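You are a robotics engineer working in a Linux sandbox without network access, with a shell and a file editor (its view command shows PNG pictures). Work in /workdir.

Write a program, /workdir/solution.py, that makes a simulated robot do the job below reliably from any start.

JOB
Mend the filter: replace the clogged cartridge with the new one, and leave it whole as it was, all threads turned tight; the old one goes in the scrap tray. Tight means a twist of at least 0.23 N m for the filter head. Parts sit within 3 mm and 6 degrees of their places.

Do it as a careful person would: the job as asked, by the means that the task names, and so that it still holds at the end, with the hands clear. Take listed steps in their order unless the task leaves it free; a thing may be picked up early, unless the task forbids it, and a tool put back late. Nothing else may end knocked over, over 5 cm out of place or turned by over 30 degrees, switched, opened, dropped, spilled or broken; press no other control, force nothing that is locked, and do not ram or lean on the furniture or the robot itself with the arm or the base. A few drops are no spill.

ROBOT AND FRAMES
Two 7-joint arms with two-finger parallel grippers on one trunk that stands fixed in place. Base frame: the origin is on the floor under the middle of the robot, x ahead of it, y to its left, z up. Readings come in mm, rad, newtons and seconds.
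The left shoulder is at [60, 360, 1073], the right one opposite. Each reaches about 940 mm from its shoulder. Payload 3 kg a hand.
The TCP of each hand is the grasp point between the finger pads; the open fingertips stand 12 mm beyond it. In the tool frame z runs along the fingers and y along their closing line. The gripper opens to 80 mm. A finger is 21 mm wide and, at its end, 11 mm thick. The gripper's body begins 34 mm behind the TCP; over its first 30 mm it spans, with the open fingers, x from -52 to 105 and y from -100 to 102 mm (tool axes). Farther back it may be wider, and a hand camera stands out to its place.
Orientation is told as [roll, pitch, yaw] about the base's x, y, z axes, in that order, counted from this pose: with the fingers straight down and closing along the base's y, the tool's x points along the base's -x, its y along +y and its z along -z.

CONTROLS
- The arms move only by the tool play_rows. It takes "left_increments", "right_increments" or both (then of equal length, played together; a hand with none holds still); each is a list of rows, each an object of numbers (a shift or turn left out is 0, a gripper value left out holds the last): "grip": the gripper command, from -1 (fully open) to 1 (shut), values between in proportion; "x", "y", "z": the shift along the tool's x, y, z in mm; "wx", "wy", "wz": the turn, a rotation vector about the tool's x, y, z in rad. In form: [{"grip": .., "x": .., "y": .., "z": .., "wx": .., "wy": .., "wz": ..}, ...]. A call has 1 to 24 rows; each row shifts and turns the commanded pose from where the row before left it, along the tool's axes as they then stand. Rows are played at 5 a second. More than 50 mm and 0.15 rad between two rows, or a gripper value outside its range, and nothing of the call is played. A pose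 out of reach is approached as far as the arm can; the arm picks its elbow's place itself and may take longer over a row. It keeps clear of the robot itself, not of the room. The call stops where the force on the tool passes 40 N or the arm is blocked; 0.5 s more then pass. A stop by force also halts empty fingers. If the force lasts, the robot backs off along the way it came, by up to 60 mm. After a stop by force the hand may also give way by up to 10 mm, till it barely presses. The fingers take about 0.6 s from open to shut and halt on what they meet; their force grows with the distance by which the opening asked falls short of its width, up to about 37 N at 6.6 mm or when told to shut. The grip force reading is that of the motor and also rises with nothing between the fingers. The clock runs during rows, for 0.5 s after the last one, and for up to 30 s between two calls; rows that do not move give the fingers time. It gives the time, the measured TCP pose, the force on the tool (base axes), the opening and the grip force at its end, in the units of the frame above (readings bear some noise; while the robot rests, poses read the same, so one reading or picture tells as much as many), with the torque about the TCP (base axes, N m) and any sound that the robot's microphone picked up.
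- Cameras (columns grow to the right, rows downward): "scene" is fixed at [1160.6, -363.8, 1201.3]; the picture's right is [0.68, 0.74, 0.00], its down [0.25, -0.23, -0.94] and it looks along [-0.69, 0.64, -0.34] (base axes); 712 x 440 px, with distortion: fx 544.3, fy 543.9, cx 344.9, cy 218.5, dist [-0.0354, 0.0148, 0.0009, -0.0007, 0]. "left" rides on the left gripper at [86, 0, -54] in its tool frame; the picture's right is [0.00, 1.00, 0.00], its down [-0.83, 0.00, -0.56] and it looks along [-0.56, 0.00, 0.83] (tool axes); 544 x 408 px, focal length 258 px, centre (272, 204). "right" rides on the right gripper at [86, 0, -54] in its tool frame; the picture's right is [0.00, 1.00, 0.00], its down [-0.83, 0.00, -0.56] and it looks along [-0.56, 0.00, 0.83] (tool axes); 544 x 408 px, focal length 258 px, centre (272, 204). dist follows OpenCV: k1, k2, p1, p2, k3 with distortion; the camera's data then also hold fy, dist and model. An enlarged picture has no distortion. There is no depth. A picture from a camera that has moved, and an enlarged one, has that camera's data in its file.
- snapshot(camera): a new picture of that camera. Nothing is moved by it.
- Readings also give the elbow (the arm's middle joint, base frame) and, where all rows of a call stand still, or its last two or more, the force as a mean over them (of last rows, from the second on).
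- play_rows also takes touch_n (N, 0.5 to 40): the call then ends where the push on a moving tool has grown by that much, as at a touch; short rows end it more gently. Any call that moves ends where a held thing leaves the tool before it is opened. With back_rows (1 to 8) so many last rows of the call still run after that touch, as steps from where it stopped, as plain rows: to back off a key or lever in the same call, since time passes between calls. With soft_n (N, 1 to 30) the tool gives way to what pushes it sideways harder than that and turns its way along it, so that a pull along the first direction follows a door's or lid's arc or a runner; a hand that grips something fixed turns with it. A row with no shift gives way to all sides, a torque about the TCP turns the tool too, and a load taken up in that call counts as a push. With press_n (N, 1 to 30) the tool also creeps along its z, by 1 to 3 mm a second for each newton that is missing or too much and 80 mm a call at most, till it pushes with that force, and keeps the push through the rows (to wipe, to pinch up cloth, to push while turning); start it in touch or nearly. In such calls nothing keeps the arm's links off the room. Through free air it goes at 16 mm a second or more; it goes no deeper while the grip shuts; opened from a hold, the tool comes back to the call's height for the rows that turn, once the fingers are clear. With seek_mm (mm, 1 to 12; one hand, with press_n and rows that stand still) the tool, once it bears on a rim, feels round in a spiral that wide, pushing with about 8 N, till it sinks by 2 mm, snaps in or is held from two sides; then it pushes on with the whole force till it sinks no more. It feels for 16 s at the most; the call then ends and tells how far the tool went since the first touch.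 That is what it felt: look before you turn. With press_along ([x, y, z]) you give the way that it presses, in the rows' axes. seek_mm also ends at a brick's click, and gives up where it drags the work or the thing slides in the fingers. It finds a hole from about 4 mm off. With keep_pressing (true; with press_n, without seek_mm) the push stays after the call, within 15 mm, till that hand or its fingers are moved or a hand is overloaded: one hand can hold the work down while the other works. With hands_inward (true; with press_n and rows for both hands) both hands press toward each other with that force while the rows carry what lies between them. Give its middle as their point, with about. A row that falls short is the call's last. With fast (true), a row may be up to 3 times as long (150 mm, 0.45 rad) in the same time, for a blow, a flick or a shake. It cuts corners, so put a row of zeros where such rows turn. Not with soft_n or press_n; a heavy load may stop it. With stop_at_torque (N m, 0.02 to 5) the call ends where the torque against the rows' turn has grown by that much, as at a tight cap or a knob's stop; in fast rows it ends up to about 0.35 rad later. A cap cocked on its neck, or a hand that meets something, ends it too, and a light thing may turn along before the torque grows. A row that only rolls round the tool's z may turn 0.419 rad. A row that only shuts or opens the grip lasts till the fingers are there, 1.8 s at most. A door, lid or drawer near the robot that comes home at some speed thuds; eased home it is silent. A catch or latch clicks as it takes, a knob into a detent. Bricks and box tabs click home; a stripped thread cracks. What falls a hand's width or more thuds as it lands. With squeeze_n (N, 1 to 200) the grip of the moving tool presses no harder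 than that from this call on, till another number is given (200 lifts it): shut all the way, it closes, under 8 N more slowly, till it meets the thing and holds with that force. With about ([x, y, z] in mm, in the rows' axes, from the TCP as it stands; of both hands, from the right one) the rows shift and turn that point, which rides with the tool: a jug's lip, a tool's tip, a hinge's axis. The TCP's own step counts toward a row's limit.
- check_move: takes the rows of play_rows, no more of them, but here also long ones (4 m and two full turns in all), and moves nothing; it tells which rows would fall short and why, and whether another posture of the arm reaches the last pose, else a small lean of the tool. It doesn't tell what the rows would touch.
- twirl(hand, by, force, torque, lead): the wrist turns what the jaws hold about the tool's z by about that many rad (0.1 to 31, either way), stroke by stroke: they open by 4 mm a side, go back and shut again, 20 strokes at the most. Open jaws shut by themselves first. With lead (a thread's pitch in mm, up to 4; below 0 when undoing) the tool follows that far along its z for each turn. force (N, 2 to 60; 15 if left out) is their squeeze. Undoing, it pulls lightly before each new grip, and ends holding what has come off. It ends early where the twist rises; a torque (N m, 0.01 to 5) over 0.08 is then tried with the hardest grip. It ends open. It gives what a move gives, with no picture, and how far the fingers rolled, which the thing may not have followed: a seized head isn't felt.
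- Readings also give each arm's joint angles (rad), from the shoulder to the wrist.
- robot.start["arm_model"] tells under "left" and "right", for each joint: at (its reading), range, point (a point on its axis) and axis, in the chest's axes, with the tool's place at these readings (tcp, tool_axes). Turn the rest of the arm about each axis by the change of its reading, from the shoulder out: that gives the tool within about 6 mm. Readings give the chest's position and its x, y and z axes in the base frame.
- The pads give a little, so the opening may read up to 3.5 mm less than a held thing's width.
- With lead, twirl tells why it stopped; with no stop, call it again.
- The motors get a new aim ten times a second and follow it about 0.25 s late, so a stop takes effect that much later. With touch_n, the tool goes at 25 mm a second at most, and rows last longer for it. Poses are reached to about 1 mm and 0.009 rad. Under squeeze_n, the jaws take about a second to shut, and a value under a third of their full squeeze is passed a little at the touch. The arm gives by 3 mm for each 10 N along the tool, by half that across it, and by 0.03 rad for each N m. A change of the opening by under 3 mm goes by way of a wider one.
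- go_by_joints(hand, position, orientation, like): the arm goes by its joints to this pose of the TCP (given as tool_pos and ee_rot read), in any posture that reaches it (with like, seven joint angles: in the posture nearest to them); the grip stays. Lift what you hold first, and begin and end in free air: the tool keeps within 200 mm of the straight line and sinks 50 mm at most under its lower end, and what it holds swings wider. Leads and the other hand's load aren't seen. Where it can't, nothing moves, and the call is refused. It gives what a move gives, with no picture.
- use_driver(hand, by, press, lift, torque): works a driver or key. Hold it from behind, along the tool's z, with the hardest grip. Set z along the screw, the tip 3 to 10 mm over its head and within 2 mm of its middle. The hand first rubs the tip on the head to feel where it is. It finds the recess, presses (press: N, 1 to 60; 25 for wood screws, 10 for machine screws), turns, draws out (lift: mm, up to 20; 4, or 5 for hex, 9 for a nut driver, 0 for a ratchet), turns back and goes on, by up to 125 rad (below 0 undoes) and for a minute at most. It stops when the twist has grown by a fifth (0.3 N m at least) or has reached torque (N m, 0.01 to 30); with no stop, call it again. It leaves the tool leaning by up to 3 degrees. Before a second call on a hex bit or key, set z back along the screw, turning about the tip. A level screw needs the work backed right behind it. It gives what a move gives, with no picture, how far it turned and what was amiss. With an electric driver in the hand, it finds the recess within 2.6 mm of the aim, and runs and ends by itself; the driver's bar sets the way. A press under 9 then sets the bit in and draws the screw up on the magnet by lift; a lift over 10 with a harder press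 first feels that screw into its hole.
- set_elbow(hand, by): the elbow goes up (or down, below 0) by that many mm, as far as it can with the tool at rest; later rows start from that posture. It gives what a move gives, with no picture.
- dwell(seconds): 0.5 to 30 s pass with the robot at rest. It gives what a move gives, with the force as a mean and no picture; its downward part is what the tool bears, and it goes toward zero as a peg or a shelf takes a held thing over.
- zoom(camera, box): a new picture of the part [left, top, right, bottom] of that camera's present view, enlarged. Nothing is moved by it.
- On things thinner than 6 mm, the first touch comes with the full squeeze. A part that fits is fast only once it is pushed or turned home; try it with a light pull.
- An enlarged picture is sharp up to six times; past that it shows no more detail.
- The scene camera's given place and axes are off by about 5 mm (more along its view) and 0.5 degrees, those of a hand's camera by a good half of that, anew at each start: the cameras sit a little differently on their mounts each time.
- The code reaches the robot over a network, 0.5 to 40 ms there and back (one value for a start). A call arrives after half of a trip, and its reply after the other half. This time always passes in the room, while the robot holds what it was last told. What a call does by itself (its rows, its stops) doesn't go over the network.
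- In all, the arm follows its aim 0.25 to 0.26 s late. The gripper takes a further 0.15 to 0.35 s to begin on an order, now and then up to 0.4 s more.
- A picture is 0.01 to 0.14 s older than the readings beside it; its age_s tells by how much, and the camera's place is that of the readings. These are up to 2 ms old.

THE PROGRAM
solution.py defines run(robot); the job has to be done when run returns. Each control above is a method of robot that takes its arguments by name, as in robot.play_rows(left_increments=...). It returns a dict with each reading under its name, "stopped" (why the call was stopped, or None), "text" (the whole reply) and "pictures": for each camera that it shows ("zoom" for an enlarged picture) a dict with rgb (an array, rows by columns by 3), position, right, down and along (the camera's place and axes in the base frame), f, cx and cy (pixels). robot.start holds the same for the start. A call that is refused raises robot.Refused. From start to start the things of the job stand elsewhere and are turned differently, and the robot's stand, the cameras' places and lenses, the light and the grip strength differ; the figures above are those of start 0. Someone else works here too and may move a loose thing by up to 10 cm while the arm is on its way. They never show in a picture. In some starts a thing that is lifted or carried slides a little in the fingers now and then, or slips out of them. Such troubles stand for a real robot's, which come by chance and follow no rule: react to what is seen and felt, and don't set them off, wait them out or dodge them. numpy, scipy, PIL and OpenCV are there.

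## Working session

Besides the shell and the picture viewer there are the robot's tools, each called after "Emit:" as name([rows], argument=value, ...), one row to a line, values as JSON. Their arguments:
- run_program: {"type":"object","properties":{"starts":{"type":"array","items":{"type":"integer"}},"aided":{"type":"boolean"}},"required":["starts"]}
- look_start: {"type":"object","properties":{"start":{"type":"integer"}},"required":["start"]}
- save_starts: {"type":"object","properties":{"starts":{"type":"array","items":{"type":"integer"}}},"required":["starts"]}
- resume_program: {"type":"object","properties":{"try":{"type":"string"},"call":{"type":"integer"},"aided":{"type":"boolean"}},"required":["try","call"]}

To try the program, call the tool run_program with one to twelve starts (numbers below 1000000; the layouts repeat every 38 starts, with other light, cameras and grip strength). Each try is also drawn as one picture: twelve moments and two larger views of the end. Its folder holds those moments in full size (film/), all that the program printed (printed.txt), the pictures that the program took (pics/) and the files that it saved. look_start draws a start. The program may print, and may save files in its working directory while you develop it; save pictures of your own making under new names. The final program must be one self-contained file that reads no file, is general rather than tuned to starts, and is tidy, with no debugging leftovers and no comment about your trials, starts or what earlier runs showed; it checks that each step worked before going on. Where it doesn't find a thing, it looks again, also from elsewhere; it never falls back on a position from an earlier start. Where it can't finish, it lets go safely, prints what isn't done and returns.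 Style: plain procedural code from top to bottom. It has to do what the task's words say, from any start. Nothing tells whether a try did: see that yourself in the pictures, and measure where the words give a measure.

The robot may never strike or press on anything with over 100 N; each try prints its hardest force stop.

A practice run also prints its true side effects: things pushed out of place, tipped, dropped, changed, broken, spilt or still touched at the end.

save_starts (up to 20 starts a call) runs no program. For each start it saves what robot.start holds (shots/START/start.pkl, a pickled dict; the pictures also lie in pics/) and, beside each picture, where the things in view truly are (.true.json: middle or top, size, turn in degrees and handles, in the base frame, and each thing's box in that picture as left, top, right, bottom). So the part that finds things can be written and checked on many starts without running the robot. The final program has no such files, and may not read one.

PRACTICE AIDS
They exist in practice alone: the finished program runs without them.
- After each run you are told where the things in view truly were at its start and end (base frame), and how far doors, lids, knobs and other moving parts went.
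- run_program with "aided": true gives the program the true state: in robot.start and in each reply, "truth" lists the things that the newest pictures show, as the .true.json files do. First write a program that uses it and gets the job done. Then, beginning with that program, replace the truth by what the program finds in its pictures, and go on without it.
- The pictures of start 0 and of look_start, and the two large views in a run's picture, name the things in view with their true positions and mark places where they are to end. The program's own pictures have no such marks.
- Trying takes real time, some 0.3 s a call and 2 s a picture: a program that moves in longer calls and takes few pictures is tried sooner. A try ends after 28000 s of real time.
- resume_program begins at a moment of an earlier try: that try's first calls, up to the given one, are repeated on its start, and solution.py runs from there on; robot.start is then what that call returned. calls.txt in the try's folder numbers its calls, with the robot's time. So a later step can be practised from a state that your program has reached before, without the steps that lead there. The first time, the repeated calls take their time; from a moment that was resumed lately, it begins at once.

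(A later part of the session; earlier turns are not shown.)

```bash
cd /workdir && cat src/dev.py && cat runs/042_start184/out.txt | cut -c1-220
```

```text
# ======== development wrapper (not part of the final program)
import sys, time, pickle, traceback, functools
NAMES = {'filter bowl': 'bowl', 'filter head': 'head', 'clogged cartridge': 'old', 'new cartridge': 'new', 'scrap tray': 'tray'}
DEV = dict(T={}, log=[], depth=0, st=None)
np.set_printoptions(precision=1, suppress=True, linewidth=200)
def dprint(*a):
    st = DEV['st']
    print(f"{st['now']['clock']:6.1f}" if st else '', ' ' * DEV['depth'], *a, file=DEV['f'], flush=True)
def absorb(r):
    DEV['seen'] = set()
    for t in r.get('truth') or []:
        if t['name'] in NAMES:
            k = NAMES[t['name']]; DEV['T'][k] = t; DEV['seen'].add(k)
def err(name, p, R):
    k = 'head' if name == 'filter' else name
    if k not in DEV['T']: return f"{p}"
    t = DEV['T'][k]; c = np.array(t['centre'], float)
    e = p - (22 * R[:, 2] if k == 'head' else 0) - c
    y = f" dyaw {np.degrees(wrap(azimuth(R[:, 0]) - np.radians(t['yaw']), np.pi)):.1f}" if k in ('head', 'tray') else ''
    flag = ' <<<<' if np.linalg.norm(e) > 4 and k in DEV['seen'] else ''
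    return f"{p} err {e}{y} tilt {np.degrees(tilt(R)):.0f}/{t['tilt']}{'' if k in DEV['seen'] else ' (stale)'}{flag}"
def picture(st, camera):
    r = st['robot'].snapshot(camera=camera); absorb(r); pic = r['pictures'][camera]
    DEV['log'].append(dict(camera=camera, pic=dict(pic, rgb=cv2.imencode('.jpg', np.ascontiguousarray(pic['rgb'][:, :, ::-1]), [cv2.IMWRITE_JPEG_QUALITY, 97, cv2.IMWRITE_JPEG_SAMPLING_FACTOR, cv2.IMWRITE_JPEG_SAMPLING_FACTOR_444])[1]), truth=r.get('truth'), things=dict(st['things']), held=dict(st['held']), mount=dict(st['mount']),
                           counter=st['counter'], edge=st['edge'], bare=st['bare'], caller=[f.name for f in traceback.extract_stack() if f.name not in ('inner',)][-4:-1], clock=st['now']['clock']))
    v = prepare(pic, camera); v['n'] = len(DEV['log']) - 1
    return v
def traced(fname, after=None, before=None):
    f = globals()[fname]
    @functools.wraps(f)
    def inner(st, *a, **k):
        DEV['st'] = st; t0 = time.process_time()
        if before: dprint(fname, before(st, *a, **k)); DEV['depth'] += 1
        try: r = f(st, *a, **k)
        except Exception as e:
            if not getattr(e, 'told', 0): dprint('!!', fname, repr(e)); e.told = 1
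            raise
        finally:
            if before: DEV['depth'] -= 1
        if after:
            s = after(st, r, *a, **k); dt = time.process_time() - t0
            if s is not None: dprint(fname, s, f'[{dt:.0f}s]' if dt > 2.5 and not before else '')
        return r
    globals()[fname] = inner
def tool(st, h=None):
    h = h or st['out']; p, R = pose(st, h)
    return f"{h[0]} {p} yaw {heading(R):.2f} lean {np.pi - tilt(R):.2f} w {st['now'][h + '_opening']}"
_fit = fit
def fit(*a, **k):
    r = _fit(*a, **k); DEV.setdefault('shares', []).append(round(float(r[2]), 2)); return r
_sighting = sighting
def sighting(*a, **k):
    DEV['shares'] = []; return _sighting(*a, **k)
traced('locate', lambda st, r, views, name, span=130: f"#{[v.get('n') for v in views]} {name} " + (err(name, *st['things'][name]) if r else 'NOT FOUND') + f" {DEV['shares']}")
_nm = notice_moves
def notice_moves(st, views, names):
    b = dict(st['things']); _nm(st, views, names)
    for n in names:
        if b[n] is not st['things'][n]: dprint('NOTICED', n, b[n][0], '->', err(n, *st['things'][n]))
traced('first_sight', lambda st, r: f"counter {st['counter']} " + ' | '.join(n + ' ' + err(n, *t) for n, t in st['things'].items()))
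traced('calibrate', lambda st, r, hand: f"{hand} counter {st['counter']:.1f} mount {st['mount'][hand][:3]} {np.degrees(st['mount'][hand][3:])} {err('filter', *st['things']['filter'])} {DEV['shares'][-2:]}")
traced('front_edge', lambda st, r, *a: r)
traced('survey', lambda st, r: f"bare {len(st['bare'])} ends {st['ends']} scene {st['mount']['scene'][:3]}", lambda st: '')
traced('shift', None, lambda st, name, where, base=(): f"{name} {where.__name__}")
traced('choose_way', lambda st, r, name, *a: None if r else f"{name} NONE")
traced('reachable', lambda st, r, hand, poses: None if r else f"NO {hand} {[(p, round(heading(R), 2), round(np.pi - tilt(R), 2)) for p, R in poses]}")
traced('seize', lambda st, r, name, p, *a: None if st['holder'] and abs(pose(st, st['out'])[0][2] - p[2]) < 2 else f"{name} {tool(st)} dz {pose(st, st['out'])[0][2] - p[2]:.1f}")
traced('route', lambda st, r, p, R: f"to {p} n {len(r)} z {[int(q[2] - p[2]) for q, _ in r[::3]]}")
_fs = follow_slide
def follow_slide(st, name, before, after):
    r = _fs(st, name, before, after)
    dprint(f"slide #{len(DEV['log']) - 1}", name, err(name, *st['things'][name]), before[2], after[2], after[0] - before[0], np.degrees(Rotation.from_matrix(after[1] @ before[1].T).as_rotvec()), 'SLID' * r)
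    return r
_release = release
def release(st, by):
    if by > 40: dprint('release', tool(st), [f"{n} {st['things'][n][0]}" for n in st['held']])
    _release(st, by)
traced('clamp', lambda st, r, name: tool(st, st['holder']) + f" elbows {np.linalg.norm(np.subtract(st['now']['left_elbow'], st['now']['right_elbow'])):.0f}", lambda st, name: name)
traced('undo_thread', lambda st, r: f"{tool(st)} turned {np.degrees(head_turned(st)):.0f}", lambda st: '')
traced('tighten_thread', lambda st, r: f"{r} elbows {np.linalg.norm(np.subtract(st['now']['left_elbow'], st['now']['right_elbow'])):.0f} torque {torque(st):.2f} z {st['things']['head'][0][2]:.1f} turned {np.degrees(head_turned(st)):.1f}", lambda st: f"turned {np.degrees(head_turned(st)):.1f} z {st['things']['head'][0][2]:.1f}")
traced('twist', lambda st, r, angle, step, pitch=0, **k: None if pitch or (abs(torque(st)) < 0.1 and not r) or abs(angle) < 0.05 else f"{angle:.2f} {r} T {torque(st):.2f} turned {np.degrees(head_turned(st)):.1f} z {st['things']['head'][0][2]:.1f}")
traced('nip_up', lambda st, r: f"{r} T {torque(st):.2f} turned {np.degrees(head_turned(st)):.1f}")
traced('look_over', None, lambda st: '')
traced('let_go', None, lambda st: '')
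_play = play
def play(st, hand, rows, **o):
    try: r = _play(st, hand, rows, **o)
    finally:
        n = st['now']; tot = {k: round(sum(x.get(k, 0) for x in rows), 2) for k in ('x', 'y', 'z', 'wz', 'grip')}
        print(n['clock'], hand, len(rows), {k: v for k, v in tot.items() if v}, o or '', *[f"| {h[0]} {n[h+'_tool_pos']} {n[h+'_ee_rot'][2]} F{n.get(h+'_mean force', n[h+'_force'])} M{n[h+'_moment']} w{n[h+'_opening']} e{np.array(n[h+'_elbow']).round()} q7 {n[h+'_joint angles'][6]}" for h in SIDE if h == hand or st['holder']], (n['stopped'] or '')[:90], file=DEV['v'], flush=True)
    snd = [l for l in st['now']['text'].split('\n') if 'sound' in l or 'heard' in l]
    if snd: dprint('SOUND', snd)
    if r and 'as was asked' not in st['now']['stopped']: dprint('STOP', st['now']['stopped'][:120])
    if 'seek_mm' in o: dprint('seek', tool(st), f"turned {np.degrees(head_turned(st)):.1f}")
    return r
_run = run
_adv = advance
def advance(st):
    if st['now']['clock'] > 1700: raise SystemError('too long')
    try: return _adv(st)
    except Trouble as e:
        if st['out']:
            v = picture(st, 'scene'); picture(st, st['out']); c = np.clip(project(v, pose(st, st['out'])[0][None], np.zeros(6))[0][0], [111, 81], [600, 358])
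            dprint('AT', tool(st), f"#{v['n']}", ' | '.join(f"{k} {t['centre']} y{t['yaw']} t{t['tilt']}" for k, t in DEV['T'].items()))
            try: st['robot'].zoom(camera='scene', box=[int(c[0] - 110), int(c[1] - 80), int(c[0] + 110), int(c[1] + 80)])
            except Exception: pass
        raise
def run(robot):
    DEV['f'] = open('out.txt', 'w'); DEV['v'] = open('verbose.txt', 'w'); absorb(robot.start)
    try: _run(robot)
    except Exception:
        traceback.print_exc(file=DEV['f']); print('CRASH', traceback.format_exc()[-300:])
    finally:
        dprint('END cpu', round(time.process_time()), 'pics', len(DEV['log']), ' | '.join(f"{k} {t['centre']} y{t['yaw']} t{t['tilt']}" for k, t in DEV['T'].items()))
        pickle.dump(DEV['log'], open('log.pkl', 'wb'))
   0.0  survey 
   0.0   first_sight counter 777.5 tray [650.  -16.7 790. ] err [-11.  -11.7  -2. ] dyaw -10.0 tilt 0/0 <<<< | filter [680.1 166.7 898.5] err [-6.9 -1.3 -2.5] dyaw -85.0 tilt 0/0 <<<< | new [825.5 111.5 827.5] err [ 1.5 
  39.7   calibrate left counter 779.7 mount [-1.7 -1.2  3.7] [-0.  -0.1 -0. ] [687.2 166.9 900.7] err [ 0.2 -1.1 -0.3] dyaw -0.1 tilt 0/0 [0.84, 0.85] [5s]
  43.3   front_edge 584.2486935186932 
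  44.9   front_edge 584.2486935186932 
  48.5   locate #[5] new [824.6 108.9 829.7] err [ 0.6 -1.1 -0.3] tilt 0/0 [1.0] 
  50.7   locate #[6] tray [658.9  -4.3 792.2] err [-2.1  0.7  0.2] dyaw -0.7 tilt 0/0 [0.97] 
  54.2  survey bare 2847 ends (np.float64(-302.2764233376758), np.float64(638.9359546229184)) scene [-0.4  2.4 -9.2] 
  54.2  shift filter at_the_edge
  59.5   locate #[8] filter [687.8 167.3 900.7] err [ 0.8 -0.7 -0.3] dyaw 0.4 tilt 0/0 [0.79] 
  68.8   seize filter l [688.7 169.1 903.5] yaw -1.65 lean 0.00 w 24.0 dz 0.5 
  68.8   route to [631.4 171.9 903. ] n 6 z [17, 17] 
  71.8   slide #11 filter [629.  169.4 917.1] err [-0.  -0.7  0.1] dyaw 0.5 tilt 0/1 True True [-0.4 -0.1  0.3] [ 0.  -0.   0.4] 
  77.3   release l [631.4 172.9 903.7] yaw -1.65 lean 0.01 w 24.0 ['filter [631.2 171.  901.4]']
  81.6   locate #[12] filter [629.8 170.4 900.7] err [-0.2 -0.5 -0.3] dyaw -0.1 tilt 0/0 [0.8] 
  97.2  calibrate right counter 779.7 mount [-0.6 -2.6 -0.3] [0.1 0.  0. ] [629.8 170.6 900.7] err [-0.2 -0.5 -0.3] dyaw 0.9 tilt 0/0 [0.85, 0.85] [5s]
  97.2  clamp filter
 120.9   locate #[16] filter [629.7 171.  900.7] err [-0.3 -0.1 -0.3] dyaw 0.7 tilt 0/0 [0.8] 
 136.4   locate #[18] filter [630.  170.4 900.7] err [-0.1  0.4 -0.3] dyaw 0.2 tilt 0/0 [0.81] 
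 146.7  clamp l [626.7 170.3 824.4] yaw -0.00 lean 1.43 w 54.6 elbows 351 
 146.7  undo_thread 
 265.4  undo_thread r [629.6 169.5 928.4] yaw 3.10 lean 0.01 w 23.8 turned 92 
 271.3  route to [794.2 -60.4 838. ] n 22 z [119, 119, 92, 40, 40, 40, 40, 17] [6s]
 284.9  slide #20 head [794.8 -59.  854.1] err [-0.2 -1.1  0.1] dyaw 0.4 tilt 0/1 True True [-0.8 -0.3  0.6] [0.2 0.4 0.4] 
 288.5  release r [793.5 -59.3 838.6] yaw 1.48 lean 0.02 w 23.8 ['head [793.6 -58.9 836.3]']
 292.6  locate #[21] head [794.4 -57.7 835.7] err [ 0.4  0.2 -0.3] dyaw -0.4 tilt 0/0 [0.81] 
 292.6  shift old in_the_tray
 312.1   locate #[22] old [631.  169.9 834.7] err [ 0.  -1.1 -0.3] tilt 0/0 [0.98] 
 322.2   seize old l [630.8 170.6 872.7] yaw -0.40 lean 0.00 w 40.9 dz -1.0 
 322.2   route to [658.5  -4.1 871.7] n 23 z [99, 99, 13, 13, 13, 46, 46, 46] [3s]
 335.2   slide #25 old [659.   -4.4 853. ] err [-1.   0.6 -0. ] tilt 2/0 True True [1.6 0.  5.2] [0.  1.6 0.2] SLID
 335.2   locate #[25] tray [658.3  -4.5 792.2] err [-2.7  0.5  0.2] dyaw -0.7 tilt 0/0 [0.55] 
 341.3   release l [657.9  -4.7 877.4] yaw -0.31 lean 0.03 w 40.6 ['old [658.1  -4.6 834.2]']
 345.2   locate #[26] old [660.9  -6.1 833.7] err [-0.1 -1.1 -0.3] tilt 0/0 [0.94] 
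 345.2  shift new in_the_bowl
 352.2   locate #[27] new [824.1 109.2 829.7] err [ 0.1 -0.8 -0.3] tilt 0/0 [1.0] 
 365.1   seize new l [823.8 109.9 868. ] yaw -0.40 lean 0.25 w 40.3 dz -0.7 
 365.1   route to [629.5 170.5 873. ] n 17 z [12, 12, 12, 12, 97, 97] [3s]
 375.0   slide #30 new [628.9 171.1 934.3] err [-0.1  0.1 -0.7] tilt 0/0 True True [ 0.1 -0.3 -0.4] [0.3 2.8 0. ] 
 375.0   locate #[30] bowl [629.7 170.9 818.7] err [-1.3 -0.1 -0.3] tilt 0/0 [0.58] 
 384.6   release l [632.3 169.8 873. ] yaw -0.40 lean 0.25 w 40.3 ['new [632.9 169.6 834.7]']
 388.8   locate #[31] new [633.  168.8 834.7] err [-0.  -1.2 -0.3] tilt 0/0 [0.97] 
 388.8   locate #[31] bowl [630.5 170.5 818.7] err [-1.5 -0.5 -0.3] tilt 0/0 [0.66] 
 388.8  shift head on_the_bowl
 400.1   locate #[32] head [793.7 -57.7 835.7] err [-0.3  0.2 -0.3] dyaw 1.2 tilt 0/0 [0.8] 
 413.2   !! seize Trouble("the filter head isn't felt where it was seen")
 413.2  AT r [792.9 -57.9 830.6] yaw 1.51 lean 0.25 w 39.8 #34 bowl [632.0, 171.0, 819.0] y-93.0 t0 | new [633.0, 170.0, 835.0] y-101.0 t0 | head [757.0, -148.0, 814.0] y-86.0 t0 | tray [661.0, -5.0, 792.0] y-170.0 t0 | 
 413.2  let_go 
 418.6  look_over 
 421.6   locate #[36] head NOT FOUND [0.0] 
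 425.0   locate #[36, 37] head [ 757.  -148.4  835.7] err [-0.  -0.4 -0.3] dyaw 0.4 tilt 0/0 [0.0, 0.84, 0.84, 0.54, 0.46, 0.5, 0.33, 0.09, 0.06, 0.05, 0.11, 0.06, 0.05, 0.21, 0.2, 0.18, 0.21, 0.14, 0.2, 0.19, 0.18, 0.24
 434.0   locate #[38] tray [659.3  -5.5 792.2] err [-1.7 -0.5  0.2] dyaw -0.6 tilt 0/0 [0.91] 
 440.2   locate #[39] new [632.3 169.3 834.7] err [-0.7 -0.7 -0.3] tilt 0/0 [0.98] 
 441.6   locate #[40] bowl [631.5 170.3 818.7] err [-0.5 -0.7 -0.3] tilt 0/0 [0.31] 
 447.8   locate #[41] old [660.7  -5.  833.7] err [-0.3  0.  -0.3] tilt 0/0 [0.96] 
 447.8  shift head on_the_bowl
 454.4   locate #[42] head [ 757.  -147.5  835.7] err [-0.   0.5 -0.3] dyaw 0.8 tilt 0/0 [0.8] 
 464.0   seize head r [ 757.8 -147.4  838.2] yaw 1.65 lean 0.00 w 23.9 dz 0.2 
 464.0   route to [631.5 170.3 911. ] n 29 z [-56, -56, -56, -32, -32, -32, -32, -32, 46, 46] [7s]
 473.6   !! shift Slip('a part slipped out of the fingers')
 473.6  AT r [787.4 -94.  859.9] yaw 1.61 lean 0.00 w 0.0 #45 bowl [632.0, 171.0, 819.0] y-93.0 t0 | new [633.0, 170.0, 835.0] y-101.0 t0 | head [784.0, -106.0, 814.0] y-88.0 t0 | tray [661.0, -5.0, 792.0] y-170.0 t0 | o
 473.6  let_go 
 478.6  look_over 
 481.6   locate #[47] head [ 784.7 -106.2  835.7] err [ 0.7 -0.2 -0.3] dyaw 0.1 tilt 0/0 [0.76] 
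 483.5   locate #[48] tray [659.4  -5.7 792.2] err [-1.6 -0.7  0.2] dyaw -0.6 tilt 0/0 [0.89] 
 489.8   locate #[49] new [632.5 169.2 834.7] err [-0.5 -0.8 -0.3] tilt 0/0 [1.0] 
 491.1   locate #[50] bowl [632.2 170.1 818.7] err [ 0.2 -0.9 -0.3] tilt 0/0 [0.34] 
 497.3   locate #[51] old [660.6  -5.4 833.7] err [-0.4 -0.4 -0.3] tilt 0/0 [0.97] 
 497.3  shift head on_the_bowl
 504.0   locate #[52] head [ 783.9 -105.5  835.7] err [-0.1  0.4 -0.3] dyaw 1.1 tilt 0/0 [0.8] 
 516.8   seize head r [ 784.5 -106.2  840.5] yaw 1.62 lean 0.25 w 23.7 dz 2.5 
 516.8   route to [632.1 169.4 911. ] n 28 z [-55, -55, -49, -32, -32, -32, -32, 19, 46, 46] [5s]
 530.7   slide #55 head [631.1 171.2 957. ] err [-0.9  0.1  4. ] dyaw -0.0 tilt 0/3 <<<< True True [ 1.  -0.4  0.6] [-0.2 -0.7  0.1] 
 530.7   locate #[55] bowl [631.7 169.5 818.7] err [-0.3 -1.5 -0.3] tilt 0/0 [0.61] 
 537.9   release r [632.  169.  922.1] yaw 1.43 lean 0.25 w 23.6 ['head [632.1 169.7 919.8]']
 541.8   locate #[56] head [633.7 171.2 907.6] err [ 0.7  0.8 -1.4] dyaw 0.0 tilt 1/0 [0.78] 
 541.8  clamp head
 557.4   locate #[57] head [633.3 171.5 907.6] err [ 0.3  1.2 -1.4] dyaw 0.0 tilt 1/0 [0.82] 
 569.2   locate #[59] head [633.3 172.6 907.7] err [ 0.3  0.3 -1.3] dyaw 0.3 tilt 1/0 [0.8] 
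 579.6  clamp l [630.2 171.6 824.3] yaw 0.00 lean 1.43 w 54.5 elbows 355 
 579.6  tighten_thread turned 1.2 z 908.9
 587.6   STOP stopped in row 2 (right hand): it sank and bears again, or is held from two sides; the commanded pose is now the measure
 587.6   seek r [634.7 167.8 911.1] yaw 1.51 lean 0.01 w 23.9 turned 1.4
 682.8   STOP stopped in row 22 (left hand): the arm was blocked (arm near the other arm); the commanded pose is now the measured one
 682.8   twist -1.54 True T -0.01 turned -86.4 z 903.2 
 688.1   nip_up False T -0.02 turned -92.1 
 725.8   STOP stopped in row 18 (right hand): the torque grew by the amount asked; the commanded pose is now the measured one
 725.8   twist -1.60 True T -0.18 turned 20.3 z 901.2 
 745.5   nip_up True T 0.60 turned 0.2 
 745.5  tighten_thread True elbows 352 torque 0.60 z 901.3 turned 0.2 
 745.5  release r [634.2 171.3 903.6] yaw 1.49 lean 0.00 w 24.0 ['head [634.2 171.4 901.3]']
 755.7  shift filter back_home
 769.6   locate #[60] filter [634.1 170.  900.7] err [ 0.1 -1.  -0.3] dyaw 0.2 tilt 0/0 [0.78] 
 781.3   seize filter l [633.3 168.8 903.4] yaw -1.62 lean 0.00 w 23.9 dz 0.4 
 781.3   route to [687.7 166.1 903. ] n 5 z [17, 17] 
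 784.1   slide #63 filter [686.4 167.4 917.3] err [-1.4 -1.1  0.4] dyaw -1.9 tilt 1/0 True True [-0.3 -1.4 -0.9] [-0.4 -1.5  2.4] SLID
 788.3   release l [689.5 167.1 904. ] yaw -1.61 lean 0.02 w 23.9 ['filter [688.1 168.  902.7]']
 792.5   locate #[64] filter [689.5 172.1 900.7] err [-0.5 -1.  -0.3] dyaw -0.6 tilt 0/0 [0.85] 
 792.5  shift filter back_home
 795.0   locate #[65] filter [689.6 172.  900.7] err [-0.4 -1.  -0.3] dyaw -0.7 tilt 0/0 [0.67] 
 806.6   seize filter l [689.1 172.2 903.7] yaw -1.64 lean 0.01 w 24.0 dz 0.7 
 806.6   route to [687.8 167.4 903. ] n 2 z [17] 
 808.9   slide #68 filter [687.5 167.5 916.9] err [-0.5 -0.4 -0.1] dyaw -0.5 tilt 0/0 True True [-0.3 -0.1 -0.9] [ 0.1 -0.8  0.7] 
 814.5   release l [688.6 168.1 903.7] yaw -1.65 lean 0.00 w 24.0 ['filter [688.6 167.9 901.4]']
 818.6   locate #[69] filter [688.3 168.  900.7] err [ 0.3 -1.  -0.3] dyaw -0.9 tilt 0/0 [0.72] 
 818.6  look_over 
 825.5   locate #[70] tray [659.3  -5.4 792.2] err [-1.7 -0.4  0.2] dyaw -0.6 tilt 0/0 [0.92] 
 826.8   locate #[71] old [661.   -5.2 833.7] err [-0.  -0.2 -0.3] tilt 0/0 [0.96] 
 833.2   locate #[72] filter [687.3 168.7 900.7] err [-0.7 -0.3 -0.3] dyaw 1.1 tilt 0/0 [0.78] 
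 836.4  END cpu 70 pics 73 bowl [688.0, 169.0, 819.0] y-94.0 t0 | new [634.0, 172.0, 835.0] y-105.0 t0 | head [688.0, 169.0, 879.0] y-94.0 t0 | tray [661.0, -5.0, 792.0] y-170.0 t0 | old [661.0, -5.0, 834.0] y-96.0 t0
```

```bash
cd /workdir && cat runs/042_start182/out.txt | cut -c1-220; echo; cat runs/042_start176/out.txt | cut -c1-220
```

```text
   0.0  survey 
   0.0   first_sight counter 782.5 tray [750.  -66.7 795. ] err [-10.   -1.7   3. ] dyaw 0.0 tilt 0/0 <<<< | filter [744.6 134.4 903.5] err [-16.4   7.4   2.5] dyaw 69.0 tilt 0/0 <<<< | new [732.  233.8 832.5] err [-1.  
  39.0   calibrate left counter 779.6 mount [-0.5  0.1  5.4] [-0.1 -0.  -0. ] [761.1 126.  900.6] err [ 0.1 -1.  -0.4] dyaw -0.3 tilt 0/0 [0.92, 0.92] [4s]
  42.6   front_edge 634.0563866468207 
  44.0   front_edge 634.0563866468207 
  47.6   locate #[5] new [733.2 236.  829.6] err [ 0.2 -1.  -0.4] tilt 0/0 [1.0] 
  50.3   locate #[6] tray [759.1 -64.4 792.1] err [-0.9  0.6  0.1] dyaw -0.1 tilt 0/0 [0.86] 
  54.4  survey bare 2623 ends (np.float64(-250.40693409260004), np.float64(639.979304897156)) scene [-0.2  0.3  7.9] 
  54.4  shift filter at_the_edge
  59.9   locate #[8] filter [761.  126.3 900.6] err [ 0.  -0.7 -0.4] dyaw -0.1 tilt 0/0 [0.91] 
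  69.2   seize filter l [761.3 125.9 903.4] yaw -1.20 lean 0.00 w 23.9 dz 0.5 
  69.2   route to [681.2  79.6 902.9] n 8 z [16, 16, 17] 
  72.7   slide #11 filter [679.5  79.2 916.8] err [ 0.4 -0.7 -0.2] dyaw 0.0 tilt 1/0 True True [-0.1 -0.2 -0. ] [ 0.2  0.  -0.1] 
  77.0   release l [681.8  80.6 903.5] yaw -1.20 lean 0.00 w 23.9 ['filter [681.6  81.  901.2]']
  81.1   locate #[12] filter [681.1  81.2 900.6] err [ 0.1 -0.8 -0.4] dyaw -0.3 tilt 0/0 [0.87] 
  96.3  calibrate right counter 779.6 mount [-1.3 -2.6 -4.4] [ 0.1 -0.   0. ] [681.1  81.9 900.6] err [ 0.1 -0.1 -0.4] dyaw 0.6 tilt 0/0 [0.76, 0.75] [5s]
  96.3  clamp filter
 119.2   locate #[16] filter [681.8  81.1 900.6] err [ 0.8 -0.8 -0.4] dyaw 0.8 tilt 0/0 [0.83] 
 129.6   locate #[18] filter [681.8  80.9 900.6] err [ 0.8 -1.1 -0.4] dyaw 0.9 tilt 0/0 [0.87] 
 139.8  clamp r [679.4  81.5 823.8] yaw 0.00 lean 1.43 w 54.6 elbows 467 
 139.8  undo_thread 
 257.1  undo_thread l [683.1  81.7 929.4] yaw 0.37 lean 0.00 w 23.9 turned 89 
 263.5  route to [794.1 151.4 837.9] n 21 z [119, 119, 92, 16, 16, 25, 24] [3s]
 274.1  slide #20 head [793.8 149.2 860.2] err [ 0.8 -0.8  0.2] dyaw 0.1 tilt 0/1 True True [ 0.2  0.9 -0.4] [0.2 0.6 0.2] 
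 281.4  release l [793.5 151.5 838.7] yaw -1.58 lean 0.01 w 23.8 ['head [793.5 150.1 836.4]']
 285.5  locate #[21] head [793.3 150.7 835.6] err [ 0.3 -0.3 -0.4] dyaw -0.3 tilt 0/0 [0.87] 
 285.5  shift old in_the_tray
 304.9   locate #[22] old [682.2  81.2 834.6] err [ 0.2 -0.8 -0.4] tilt 0/0 [1.0] 
 315.5   seize old r [681.9  81.9 873.6] yaw 0.40 lean 0.01 w 41.3 dz 0.0 
 315.5   route to [759.1 -64.3 872.6] n 14 z [98, 98, 46, 46, 46] [3s]
 325.4   slide #25 old [758.9 -66.1 879.2] err [-0.1 -0.1 -0.8] tilt 0/0 True True [ 0.4  0.3 -0.2] [0.2 2.6 0. ] 
 325.4   locate #[25] tray [757.7 -67.  792.1] err [-2.3 -2.   0.1] dyaw -0.1 tilt 0/0 [0.71] 
 332.2   release r [758.8 -66.1 872.6] yaw 0.40 lean 0.01 w 41.3 ['old [758.9 -66.2 833.6]']
 336.1   locate #[26] old [758.8 -66.4 833.6] err [-0.2 -0.4 -0.4] tilt 0/0 [1.0] 
 336.1  shift new in_the_bowl
 347.7   locate #[27] new [733.5 235.9 829.6] err [ 0.5 -1.1 -0.4] tilt 0/0 [1.0] 
 361.3   seize new l [734.2 235.9 869.1] yaw -0.39 lean 0.01 w 40.7 dz 0.5 
 361.3   route to [682.5  81.4 874.1] n 14 z [11, 11, 20, 97, 97] [3s]
 369.7   slide #30 new [680.6  81.5 931.6] err [ 0.6 -0.5 -0.4] tilt 0/0 True True [ 0.5 -0.3  1.1] [-0.1  0.3  0.1] 
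 369.7   locate #[30] bowl [681.8  80.7 818.6] err [-0.2 -1.3 -0.4] tilt 0/0 [0.49] 
 379.1   release l [683.4  80.2 874.2] yaw -0.39 lean 0.01 w 40.7 ['new [682.7  80.3 834.7]']
 383.2   locate #[31] new [682.1  80.  834.6] err [ 0.1 -1.  -0.4] tilt 0/0 [1.0] 
 383.2   locate #[31] bowl [681.4  80.9 818.6] err [-0.6 -1.1 -0.4] tilt 0/0 [0.58] 
 383.2  shift head on_the_bowl
 390.9   locate #[32] head [793.1 150.6 835.6] err [ 0.1 -0.4 -0.4] dyaw -0.2 tilt 0/0 [0.88] 
 402.9   !! seize Trouble("the filter head isn't felt where it was seen")
 402.9  AT l [791.4 150.8 828.8] yaw -1.58 lean 0.01 w 39.8 #34 bowl [682.0, 82.0, 819.0] y-69.0 t0 | new [682.0, 81.0, 835.0] y-101.0 t0 | head [780.0, 233.0, 814.0] y-80.0 t0 | tray [760.0, -65.0, 792.0] y0.0 t0 | old 
 402.9  let_go 
 408.0  look_over 
 411.0   locate #[36] head NOT FOUND [0.0] 
 414.4   locate #[36, 37] head [780.  233.2 835.6] err [ 0.   0.2 -0.4] dyaw -0.5 tilt 0/0 [0.0, 0.66, 0.66, 0.65, 0.66, 0.15, 0.46, 0.1, 0.08, 0.08, 0.06, 0.12, 0.14, 0.13, 0.13, 0.19, 0.2, 0.19, 0.19, 0.18, 0.03, 0.04]
 427.3   locate #[38] tray [757.5 -67.  792.1] err [-2.5 -2.   0.1] dyaw -0.1 tilt 0/0 [0.91] 
 433.9   locate #[39] new [682.   80.2 834.6] err [-0.  -0.8 -0.4] tilt 0/0 [0.99] 
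 435.2   locate #[40] bowl [682.1  80.8 818.6] err [ 0.1 -1.2 -0.4] tilt 0/0 [0.47] 
 442.1   locate #[41] old [757.5 -66.5 833.6] err [-1.5 -0.5 -0.4] tilt 0/0 [1.0] 
 442.1  shift head on_the_bowl
 452.7   locate #[42] head [780.4 232.8 835.6] err [ 0.4 -0.1 -0.4] dyaw -0.4 tilt 0/0 [0.86] 
 466.2   seize head l [781.4 233.2 837.9] yaw -1.40 lean 0.00 w 24.2 dz 0.0 
 466.2   route to [682.   81.  910.9] n 18 z [-55, -55, -47, -47, 46, 46] [3s]
 476.3   slide #45 head [680.7  80.9 954.2] err [ 0.6 -0.1  0.2] dyaw -0.5 tilt 0/0 True True [-0.1 -0.3  0. ] [ 0.1 -0.1 -0.1] 
 476.3   locate #[45] bowl [682.   81.8 818.6] err [ 0.  -0.2 -0.4] tilt 0/0 [0.48] 
 483.0   release l [681.5  82.9 911. ] yaw -1.25 lean 0.00 w 23.9 ['head [681.6  82.7 908.7]']
 487.1   locate #[46] head [682.1  82.9 908.2] err [ 1.  -1.  -0.8] dyaw 0.1 tilt 0/0 [0.88] 
 487.1  clamp head
 501.7   locate #[47] head [682.   83.  908.2] err [ 1.  -0.9 -0.8] dyaw 0.3 tilt 0/0 [0.87] 
 513.4   locate #[49] head [682.   82.1 908.2] err [-0.1 -0.7 -0.8] dyaw 0.1 tilt 1/0 [0.87] 
 522.6  clamp r [678.7  82.8 823.8] yaw 0.01 lean 1.44 w 54.6 elbows 466 
 522.6  tighten_thread turned -2.7 z 908.6
 539.5   seek l [682.   84.  911.1] yaw -1.22 lean 0.00 w 24.3 turned -1.4
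 668.3   STOP stopped in row 18 (left hand): the torque grew by the amount asked; the commanded pose is now the measured one
 668.3   twist -1.60 True T -0.14 turned 16.4 z 901.3 
 686.0   nip_up True T 0.40 turned -1.1 
 686.0  tighten_thread True elbows 443 torque 0.40 z 901.3 turned -1.1 
 686.0  release l [681.4  83.4 903.6] yaw -1.21 lean 0.00 w 24.0 ['head [681.2  83.8 901.3]']
 697.1  shift filter back_home
 709.9   locate #[50] filter [682.1  81.7 900.6] err [ 1.1 -1.3 -0.4] dyaw 0.3 tilt 0/0 [0.87] 
 719.7   seize filter l [682.1  82.1 903.5] yaw -1.19 lean 0.00 w 24.0 dz 0.6 
 719.7   route to [760.9 126.6 902.9] n 8 z [17, 17, 17] 
 723.2   slide #53 filter [760.5 126.7 916.2] err [ 0.5 -0.3  0.2] dyaw 0.5 tilt 0/0 True True [-0.6 -0.2 -0. ] [-0.1 -0.   0.2] 
 726.5   release l [760.4 126.4 903.4] yaw -1.21 lean 0.00 w 24.2 ['filter [760.5 126.1 901.1]']
 730.6   locate #[54] filter [761.4 125.6 900.6] err [ 0.4 -1.3 -0.4] dyaw 0.6 tilt 0/0 [0.87] 
 730.6  look_over 
 737.5   locate #[55] tray [757.6 -67.2 792.1] err [-2.4 -2.2  0.1] dyaw -0.1 tilt 0/0 [0.93] 
 738.8   locate #[56] old [757.9 -66.5 833.6] err [-1.1 -0.5 -0.4] tilt 0/0 [1.0] 
 745.6   locate #[57] filter [761.1 126.1 900.6] err [ 0.1 -0.9 -0.4] dyaw -0.0 tilt 0/0 [0.93] 
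 749.2  END cpu 53 pics 58 bowl [761.0, 127.0, 819.0] y-70.0 t0 | new [761.0, 126.0, 835.0] y-103.0 t0 | head [761.0, 127.0, 879.0] y-70.0 t0 | tray [760.0, -65.0, 792.0] y0.0 t0 | old [759.0, -66.0, 834.0] y-68.0 t0

   0.0  survey 
   0.0   first_sight counter 772.5 tray [683.3 -16.7 785. ] err [ 6.3  5.3 -7. ] dyaw 5.0 tilt 0/0 <<<< | filter [701.6 145.2 893.5] err [-1.4  3.2 -7.5] dyaw -73.0 tilt 0/0 <<<< | new [545.   39.6 822.5] err [-2.   0.6 
  38.5   calibrate left counter 779.7 mount [-1.  -2.3 -3.3] [-0.  -0.1 -0.1] [702.7 141.4 900.7] err [-0.3 -0.7 -0.3] dyaw -0.3 tilt 0/0 [0.85, 0.85] [4s]
  42.1   front_edge 483.74364766930535 
  43.9   front_edge 485.74364766930535 
  47.1   locate #[5] new [545.8  38.3 829.7] err [-1.2 -0.7 -0.3] tilt 0/0 [1.0] 
  49.1   locate #[6] tray [673.3 -20.7 792.2] err [-3.7  1.3  0.2] dyaw -0.1 tilt 0/0 [0.79] 
  52.8  survey bare 2624 ends (np.float64(-348.7163389984251), np.float64(639.3563435223823)) scene [ 1.8  0.8 -4.4] 
  52.8  shift filter at_the_edge
  59.2   locate #[8] filter [702.9 141.3 900.7] err [-0.1 -0.7 -0.3] dyaw -0.3 tilt 0/0 [0.81] 
  69.0   seize filter l [703.4 141.3 903.6] yaw -1.87 lean 0.00 w 23.9 dz 0.6 
  69.0   route to [532.8 170.2 903. ] n 14 z [17, 17, 17, 17, 17] 
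  74.0   slide #11 filter [532.3 169.7 917.6] err [-0.7 -0.2  0.6] dyaw -0.0 tilt 0/0 True True [-0.3 -0.2  0.1] [ 0.3 -0.3 -0. ] 
  77.2   release l [533.9 169.9 903.7] yaw -1.87 lean 0.00 w 23.9 ['filter [533.8 169.7 901.4]']
  81.4   locate #[12] filter [532.3 169.2 900.7] err [-0.7 -1.8 -0.3] dyaw -1.4 tilt 0/0 [0.78] 
  97.5  calibrate right counter 779.7 mount [ 0.7  3.1 -4.5] [-0.2  0.  -0. ] [532.6 170.3 900.7] err [-0.4 -0.7 -0.3] dyaw 1.3 tilt 0/0 [0.71, 0.71] [4s]
  97.5  clamp filter
 120.6   locate #[16] filter [532.3 170.6 900.7] err [-0.7 -0.5 -0.3] dyaw 0.8 tilt 0/0 [0.77] 
 132.6   locate #[18] filter [532.5 171.  900.7] err [-0.5 -0.1 -0.3] dyaw 0.9 tilt 0/0 [0.77] 
 145.3  clamp l [529.7 171.3 823.6] yaw 0.00 lean 1.43 w 55.0 elbows 386 
 145.3  undo_thread 
 263.8  undo_thread r [532.5 172.3 928.5] yaw -3.09 lean 0.00 w 24.1 turned 109 
 269.5  route to [676.8 123.3 838. ] n 20 z [120, 120, 93, 17, 17, 24, 24] [3s]
 279.6  slide #20 head [676.1 118.3 853.1] err [-0.  -2.8  2.1] dyaw -0.2 tilt 0/4 True True [0.2 0.2 0.5] [0.2 1.4 0.2] 
 284.1  release r [676.6 123.8 841.6] yaw 1.29 lean 0.02 w 24.1 ['head [675.6 120.5 839.3]']
 288.0  locate #[21] head [672.6 124.  835.7] err [-0.4 -0.  -0.3] dyaw 1.2 tilt 0/0 [0.73] 
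 288.0  shift old in_the_tray
 309.9   locate #[22] old [532.9 169.4 834.7] err [-0.1 -0.6 -0.3] tilt 0/0 [1.0] 
 324.7   seize old r [533.2 168.7 873.2] yaw 0.79 lean 0.00 w 41.0 dz -0.5 
 324.7   route to [673.  -20.8 872.2] n 22 z [99, 99, 22, 22, 13, 46, 46, 46] [4s]
 339.0   slide #25 old [673.5 -20.  877.8] err [ 0.5 -0.  -0.2] tilt 0/1 True True [ 0.9  0.2 -0.7] [ 0.4  2.6 -0. ] 
 339.0   locate #[25] tray [675.2 -23.6 792.2] err [-1.8 -1.6  0.2] dyaw 0.0 tilt 0/0 [0.8] 
 348.0   release r [674.7 -22.8 872.2] yaw 0.68 lean 0.01 w 41.0 ['old [675.  -22.6 833.7]']
 352.1   locate #[26] old [674.8 -22.6 833.7] err [-0.2 -0.6 -0.3] tilt 0/0 [1.0] 
 352.1  shift new in_the_bowl
 360.4   locate #[27] new [546.8  38.6 829.7] err [-0.2 -0.4 -0.3] tilt 0/0 [1.0] 
 371.0   seize new r [547.7  38.7 868.2] yaw 0.79 lean 0.00 w 40.9 dz -0.5 
 371.0   route to [532.9 171.8 873.2] n 18 z [11, 11, 11, 21, 97, 97] 
 380.1   slide #30 new [532.3 169.5 933.5] err [ 0.3 -0.5 -0.5] tilt 0/0 True True [ 1.2 -0.2 -0.6] [ 0.   1.2 -0.1] 
 380.1   locate #[30] bowl [534.2 169.7 818.7] err [ 0.2  0.7 -0.3] tilt 0/0 [0.45] 
 389.9   release r [536.4 171.6 873.1] yaw 0.79 lean 0.00 w 40.9 ['new [536.  171.  834.6]']
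 394.3   locate #[31] new [536.1 170.9 834.7] err [ 0.1 -0.1 -0.3] tilt 0/0 [1.0] 
 394.3   locate #[31] bowl [534.5 171.2 818.7] err [-0.5 -0.8 -0.3] tilt 0/0 [0.43] 
 394.3  shift head on_the_bowl
 401.4   locate #[32] head [618.7 132.6 835.7] err [-0.3 -0.4 -0.3] dyaw 1.5 tilt 0/0 [0.0, 0.64, 0.64, 0.26, 0.64, 0.31, 0.29] 
 412.1   locate #[34] head [618.3 133.1 835.7] err [-0.7  0.1 -0.3] dyaw -0.1 tilt 0/0 [0.67] 
 425.1   seize head r [617.9 132.5 836.6] yaw 2.89 lean 0.00 w 67.7 dz -1.1 
 425.1   route to [534.3 171.3 909.6] n 10 z [-55, 19, 46, 46] 
 431.4   !! shift Slip('a part slipped out of the fingers')
 431.4  AT r [544.5 172.6 957.1] yaw 2.80 lean 0.01 w 0.0 #37 bowl [535.0, 172.0, 819.0] y-110.0 t0 | new [536.0, 171.0, 835.0] y35.0 t0 | head [618.0, 210.0, 814.0] y-110.0 t0 | tray [677.0, -22.0, 792.0] y-140.0 t0 | o
 431.4  let_go 
 435.6  look_over 
 443.1   locate #[39] head NOT FOUND [0.0] 
 446.6   locate #[39, 40] head [618.7 211.3 835.7] err [ 0.7  1.3 -0.3] dyaw 0.4 tilt 0/0 [0.0, 0.74, 0.73, 0.36, 0.29, 0.32, 0.32, 0.19, 0.14, 0.06, 0.22, 0.18, 0.19, 0.35, 0.34, 0.36, 0.34, 0.12, 0.1, 0.2, 0.16, 0.08] 
 459.0   locate #[41] tray [675.7 -22.8 792.2] err [-1.3 -0.8  0.2] dyaw 0.0 tilt 0/0 [0.96] 
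 465.1   locate #[42] new [534.9 170.9 834.7] err [-1.1 -0.1 -0.3] tilt 0/0 [1.0] 
 466.5   locate #[43] bowl [532.9 171.3 818.7] err [-2.1 -0.7 -0.3] tilt 0/0 [0.44] 
 472.6   locate #[44] old [674.5 -22.2 833.7] err [-0.5 -0.2 -0.3] tilt 0/0 [0.94] 
 472.6  shift head on_the_bowl
 484.0   locate #[45] head [617.5 209.5 835.7] err [-0.5 -0.5 -0.3] dyaw -0.0 tilt 0/0 [0.82] 
 498.0   seize head l [619.  209.5 838.3] yaw -1.92 lean 0.00 w 23.9 dz 0.3 
 498.0   route to [533.1 171.9 911. ] n 10 z [-47, 46, 46, 46] 
 504.5   slide #48 head [531.6 171.6 956.6] err [-0.4 -0.3 -0.4] dyaw 0.1 tilt 0/0 True True [-0.5  0.1 -0.2] [-0.1 -0.2  0.1] 
 504.5   locate #[48] bowl [535.1 172.8 818.7] err [ 0.1  0.8 -0.3] tilt 0/0 [0.47] 
 509.8   release l [536.4 172.8 914.4] yaw -1.91 lean 0.01 w 23.9 ['head [536.2 172.3 912.1]']
 514.0   locate #[49] head [535.6 172.  909.9] err [-0.5 -1.3  0.9] dyaw -0.9 tilt 1/0 [0.84] 
 514.0  clamp head
 528.8   locate #[50] head [536.2 172.6 907.2] err [ 0.1 -0.7 -1.7] dyaw -0.3 tilt 1/0 [0.84] 
 539.2   locate #[52] head [536.4 172.7 907.3] err [ 0.3 -0.6 -1.7] dyaw -0.1 tilt 1/0 [0.77] 
 552.5  clamp l [532.9 172.5 824.3] yaw 0.00 lean 1.43 w 54.6 elbows 422 
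 552.5  tighten_thread turned -3.8 z 908.6
 560.2   STOP stopped in row 2 (right hand): it sank and bears again, or is held from two sides; the commanded pose is now the measure
 560.2   seek r [537.8 169.8 911.2] yaw 1.23 lean 0.01 w 24.0 turned -3.2
 695.2   STOP stopped in row 23 (right hand): the torque grew by the amount asked; the commanded pose is now the measured one
 695.2   twist -1.60 True T 0.03 turned 15.7 z 901.1 
 711.0   nip_up True T 0.40 turned -0.8 
 711.0  tighten_thread True elbows 434 torque 0.40 z 901.1 turned -0.8 
 711.0  release r [537.3 172.5 903.4] yaw 1.27 lean 0.00 w 23.9 ['head [537.5 173.1 901.1]']
 721.3  shift filter back_home
 735.4   locate #[53] filter [537.  170.3 900.7] err [ 0.  -0.7 -0.3] dyaw -0.9 tilt 0/0 [0.81] 
 748.4   seize filter l [537.6 170.4 903.5] yaw -1.87 lean 0.00 w 24.0 dz 0.5 
 748.4   route to [703.  141.5 903. ] n 13 z [17, 17, 17, 17, 17] 
 753.2   slide #56 filter [701.5 141.5 915.8] err [-0.4 -1.4 -0.2] dyaw -0.4 tilt 0/0 True True [ 0.1  0.6 -0.2] [-0.1 -0.2 -0.9] 
 757.6   release l [704.6 140.7 903.7] yaw -1.87 lean 0.00 w 24.0 ['filter [704.5 140.4 901.4]']
 761.6   locate #[57] filter [705.7 140.7 900.7] err [ 0.7 -1.3 -0.3] dyaw 0.8 tilt 0/0 [0.84] 
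 761.6  look_over 
 768.9   locate #[58] tray [675.6 -23.3 792.2] err [-1.4 -1.3  0.2] dyaw -0.0 tilt 0/0 [0.93] 
 770.2   locate #[59] old [675.  -22.3 833.7] err [-0.  -0.3 -0.3] tilt 0/0 [0.96] 
 776.7   locate #[60] filter [703.7 141.5 900.7] err [-1.3 -0.5 -0.3] dyaw 1.2 tilt 0/0 [0.8] 
 779.9  END cpu 61 pics 61 bowl [705.0, 142.0, 819.0] y-113.0 t0 | new [705.0, 143.0, 835.0] y34.0 t0 | head [705.0, 142.0, 879.0] y-107.0 t0 | tray [677.0, -22.0, 792.0] y-140.0 t0 | old [675.0, -22.0, 834.0] y-113.0 t0
```

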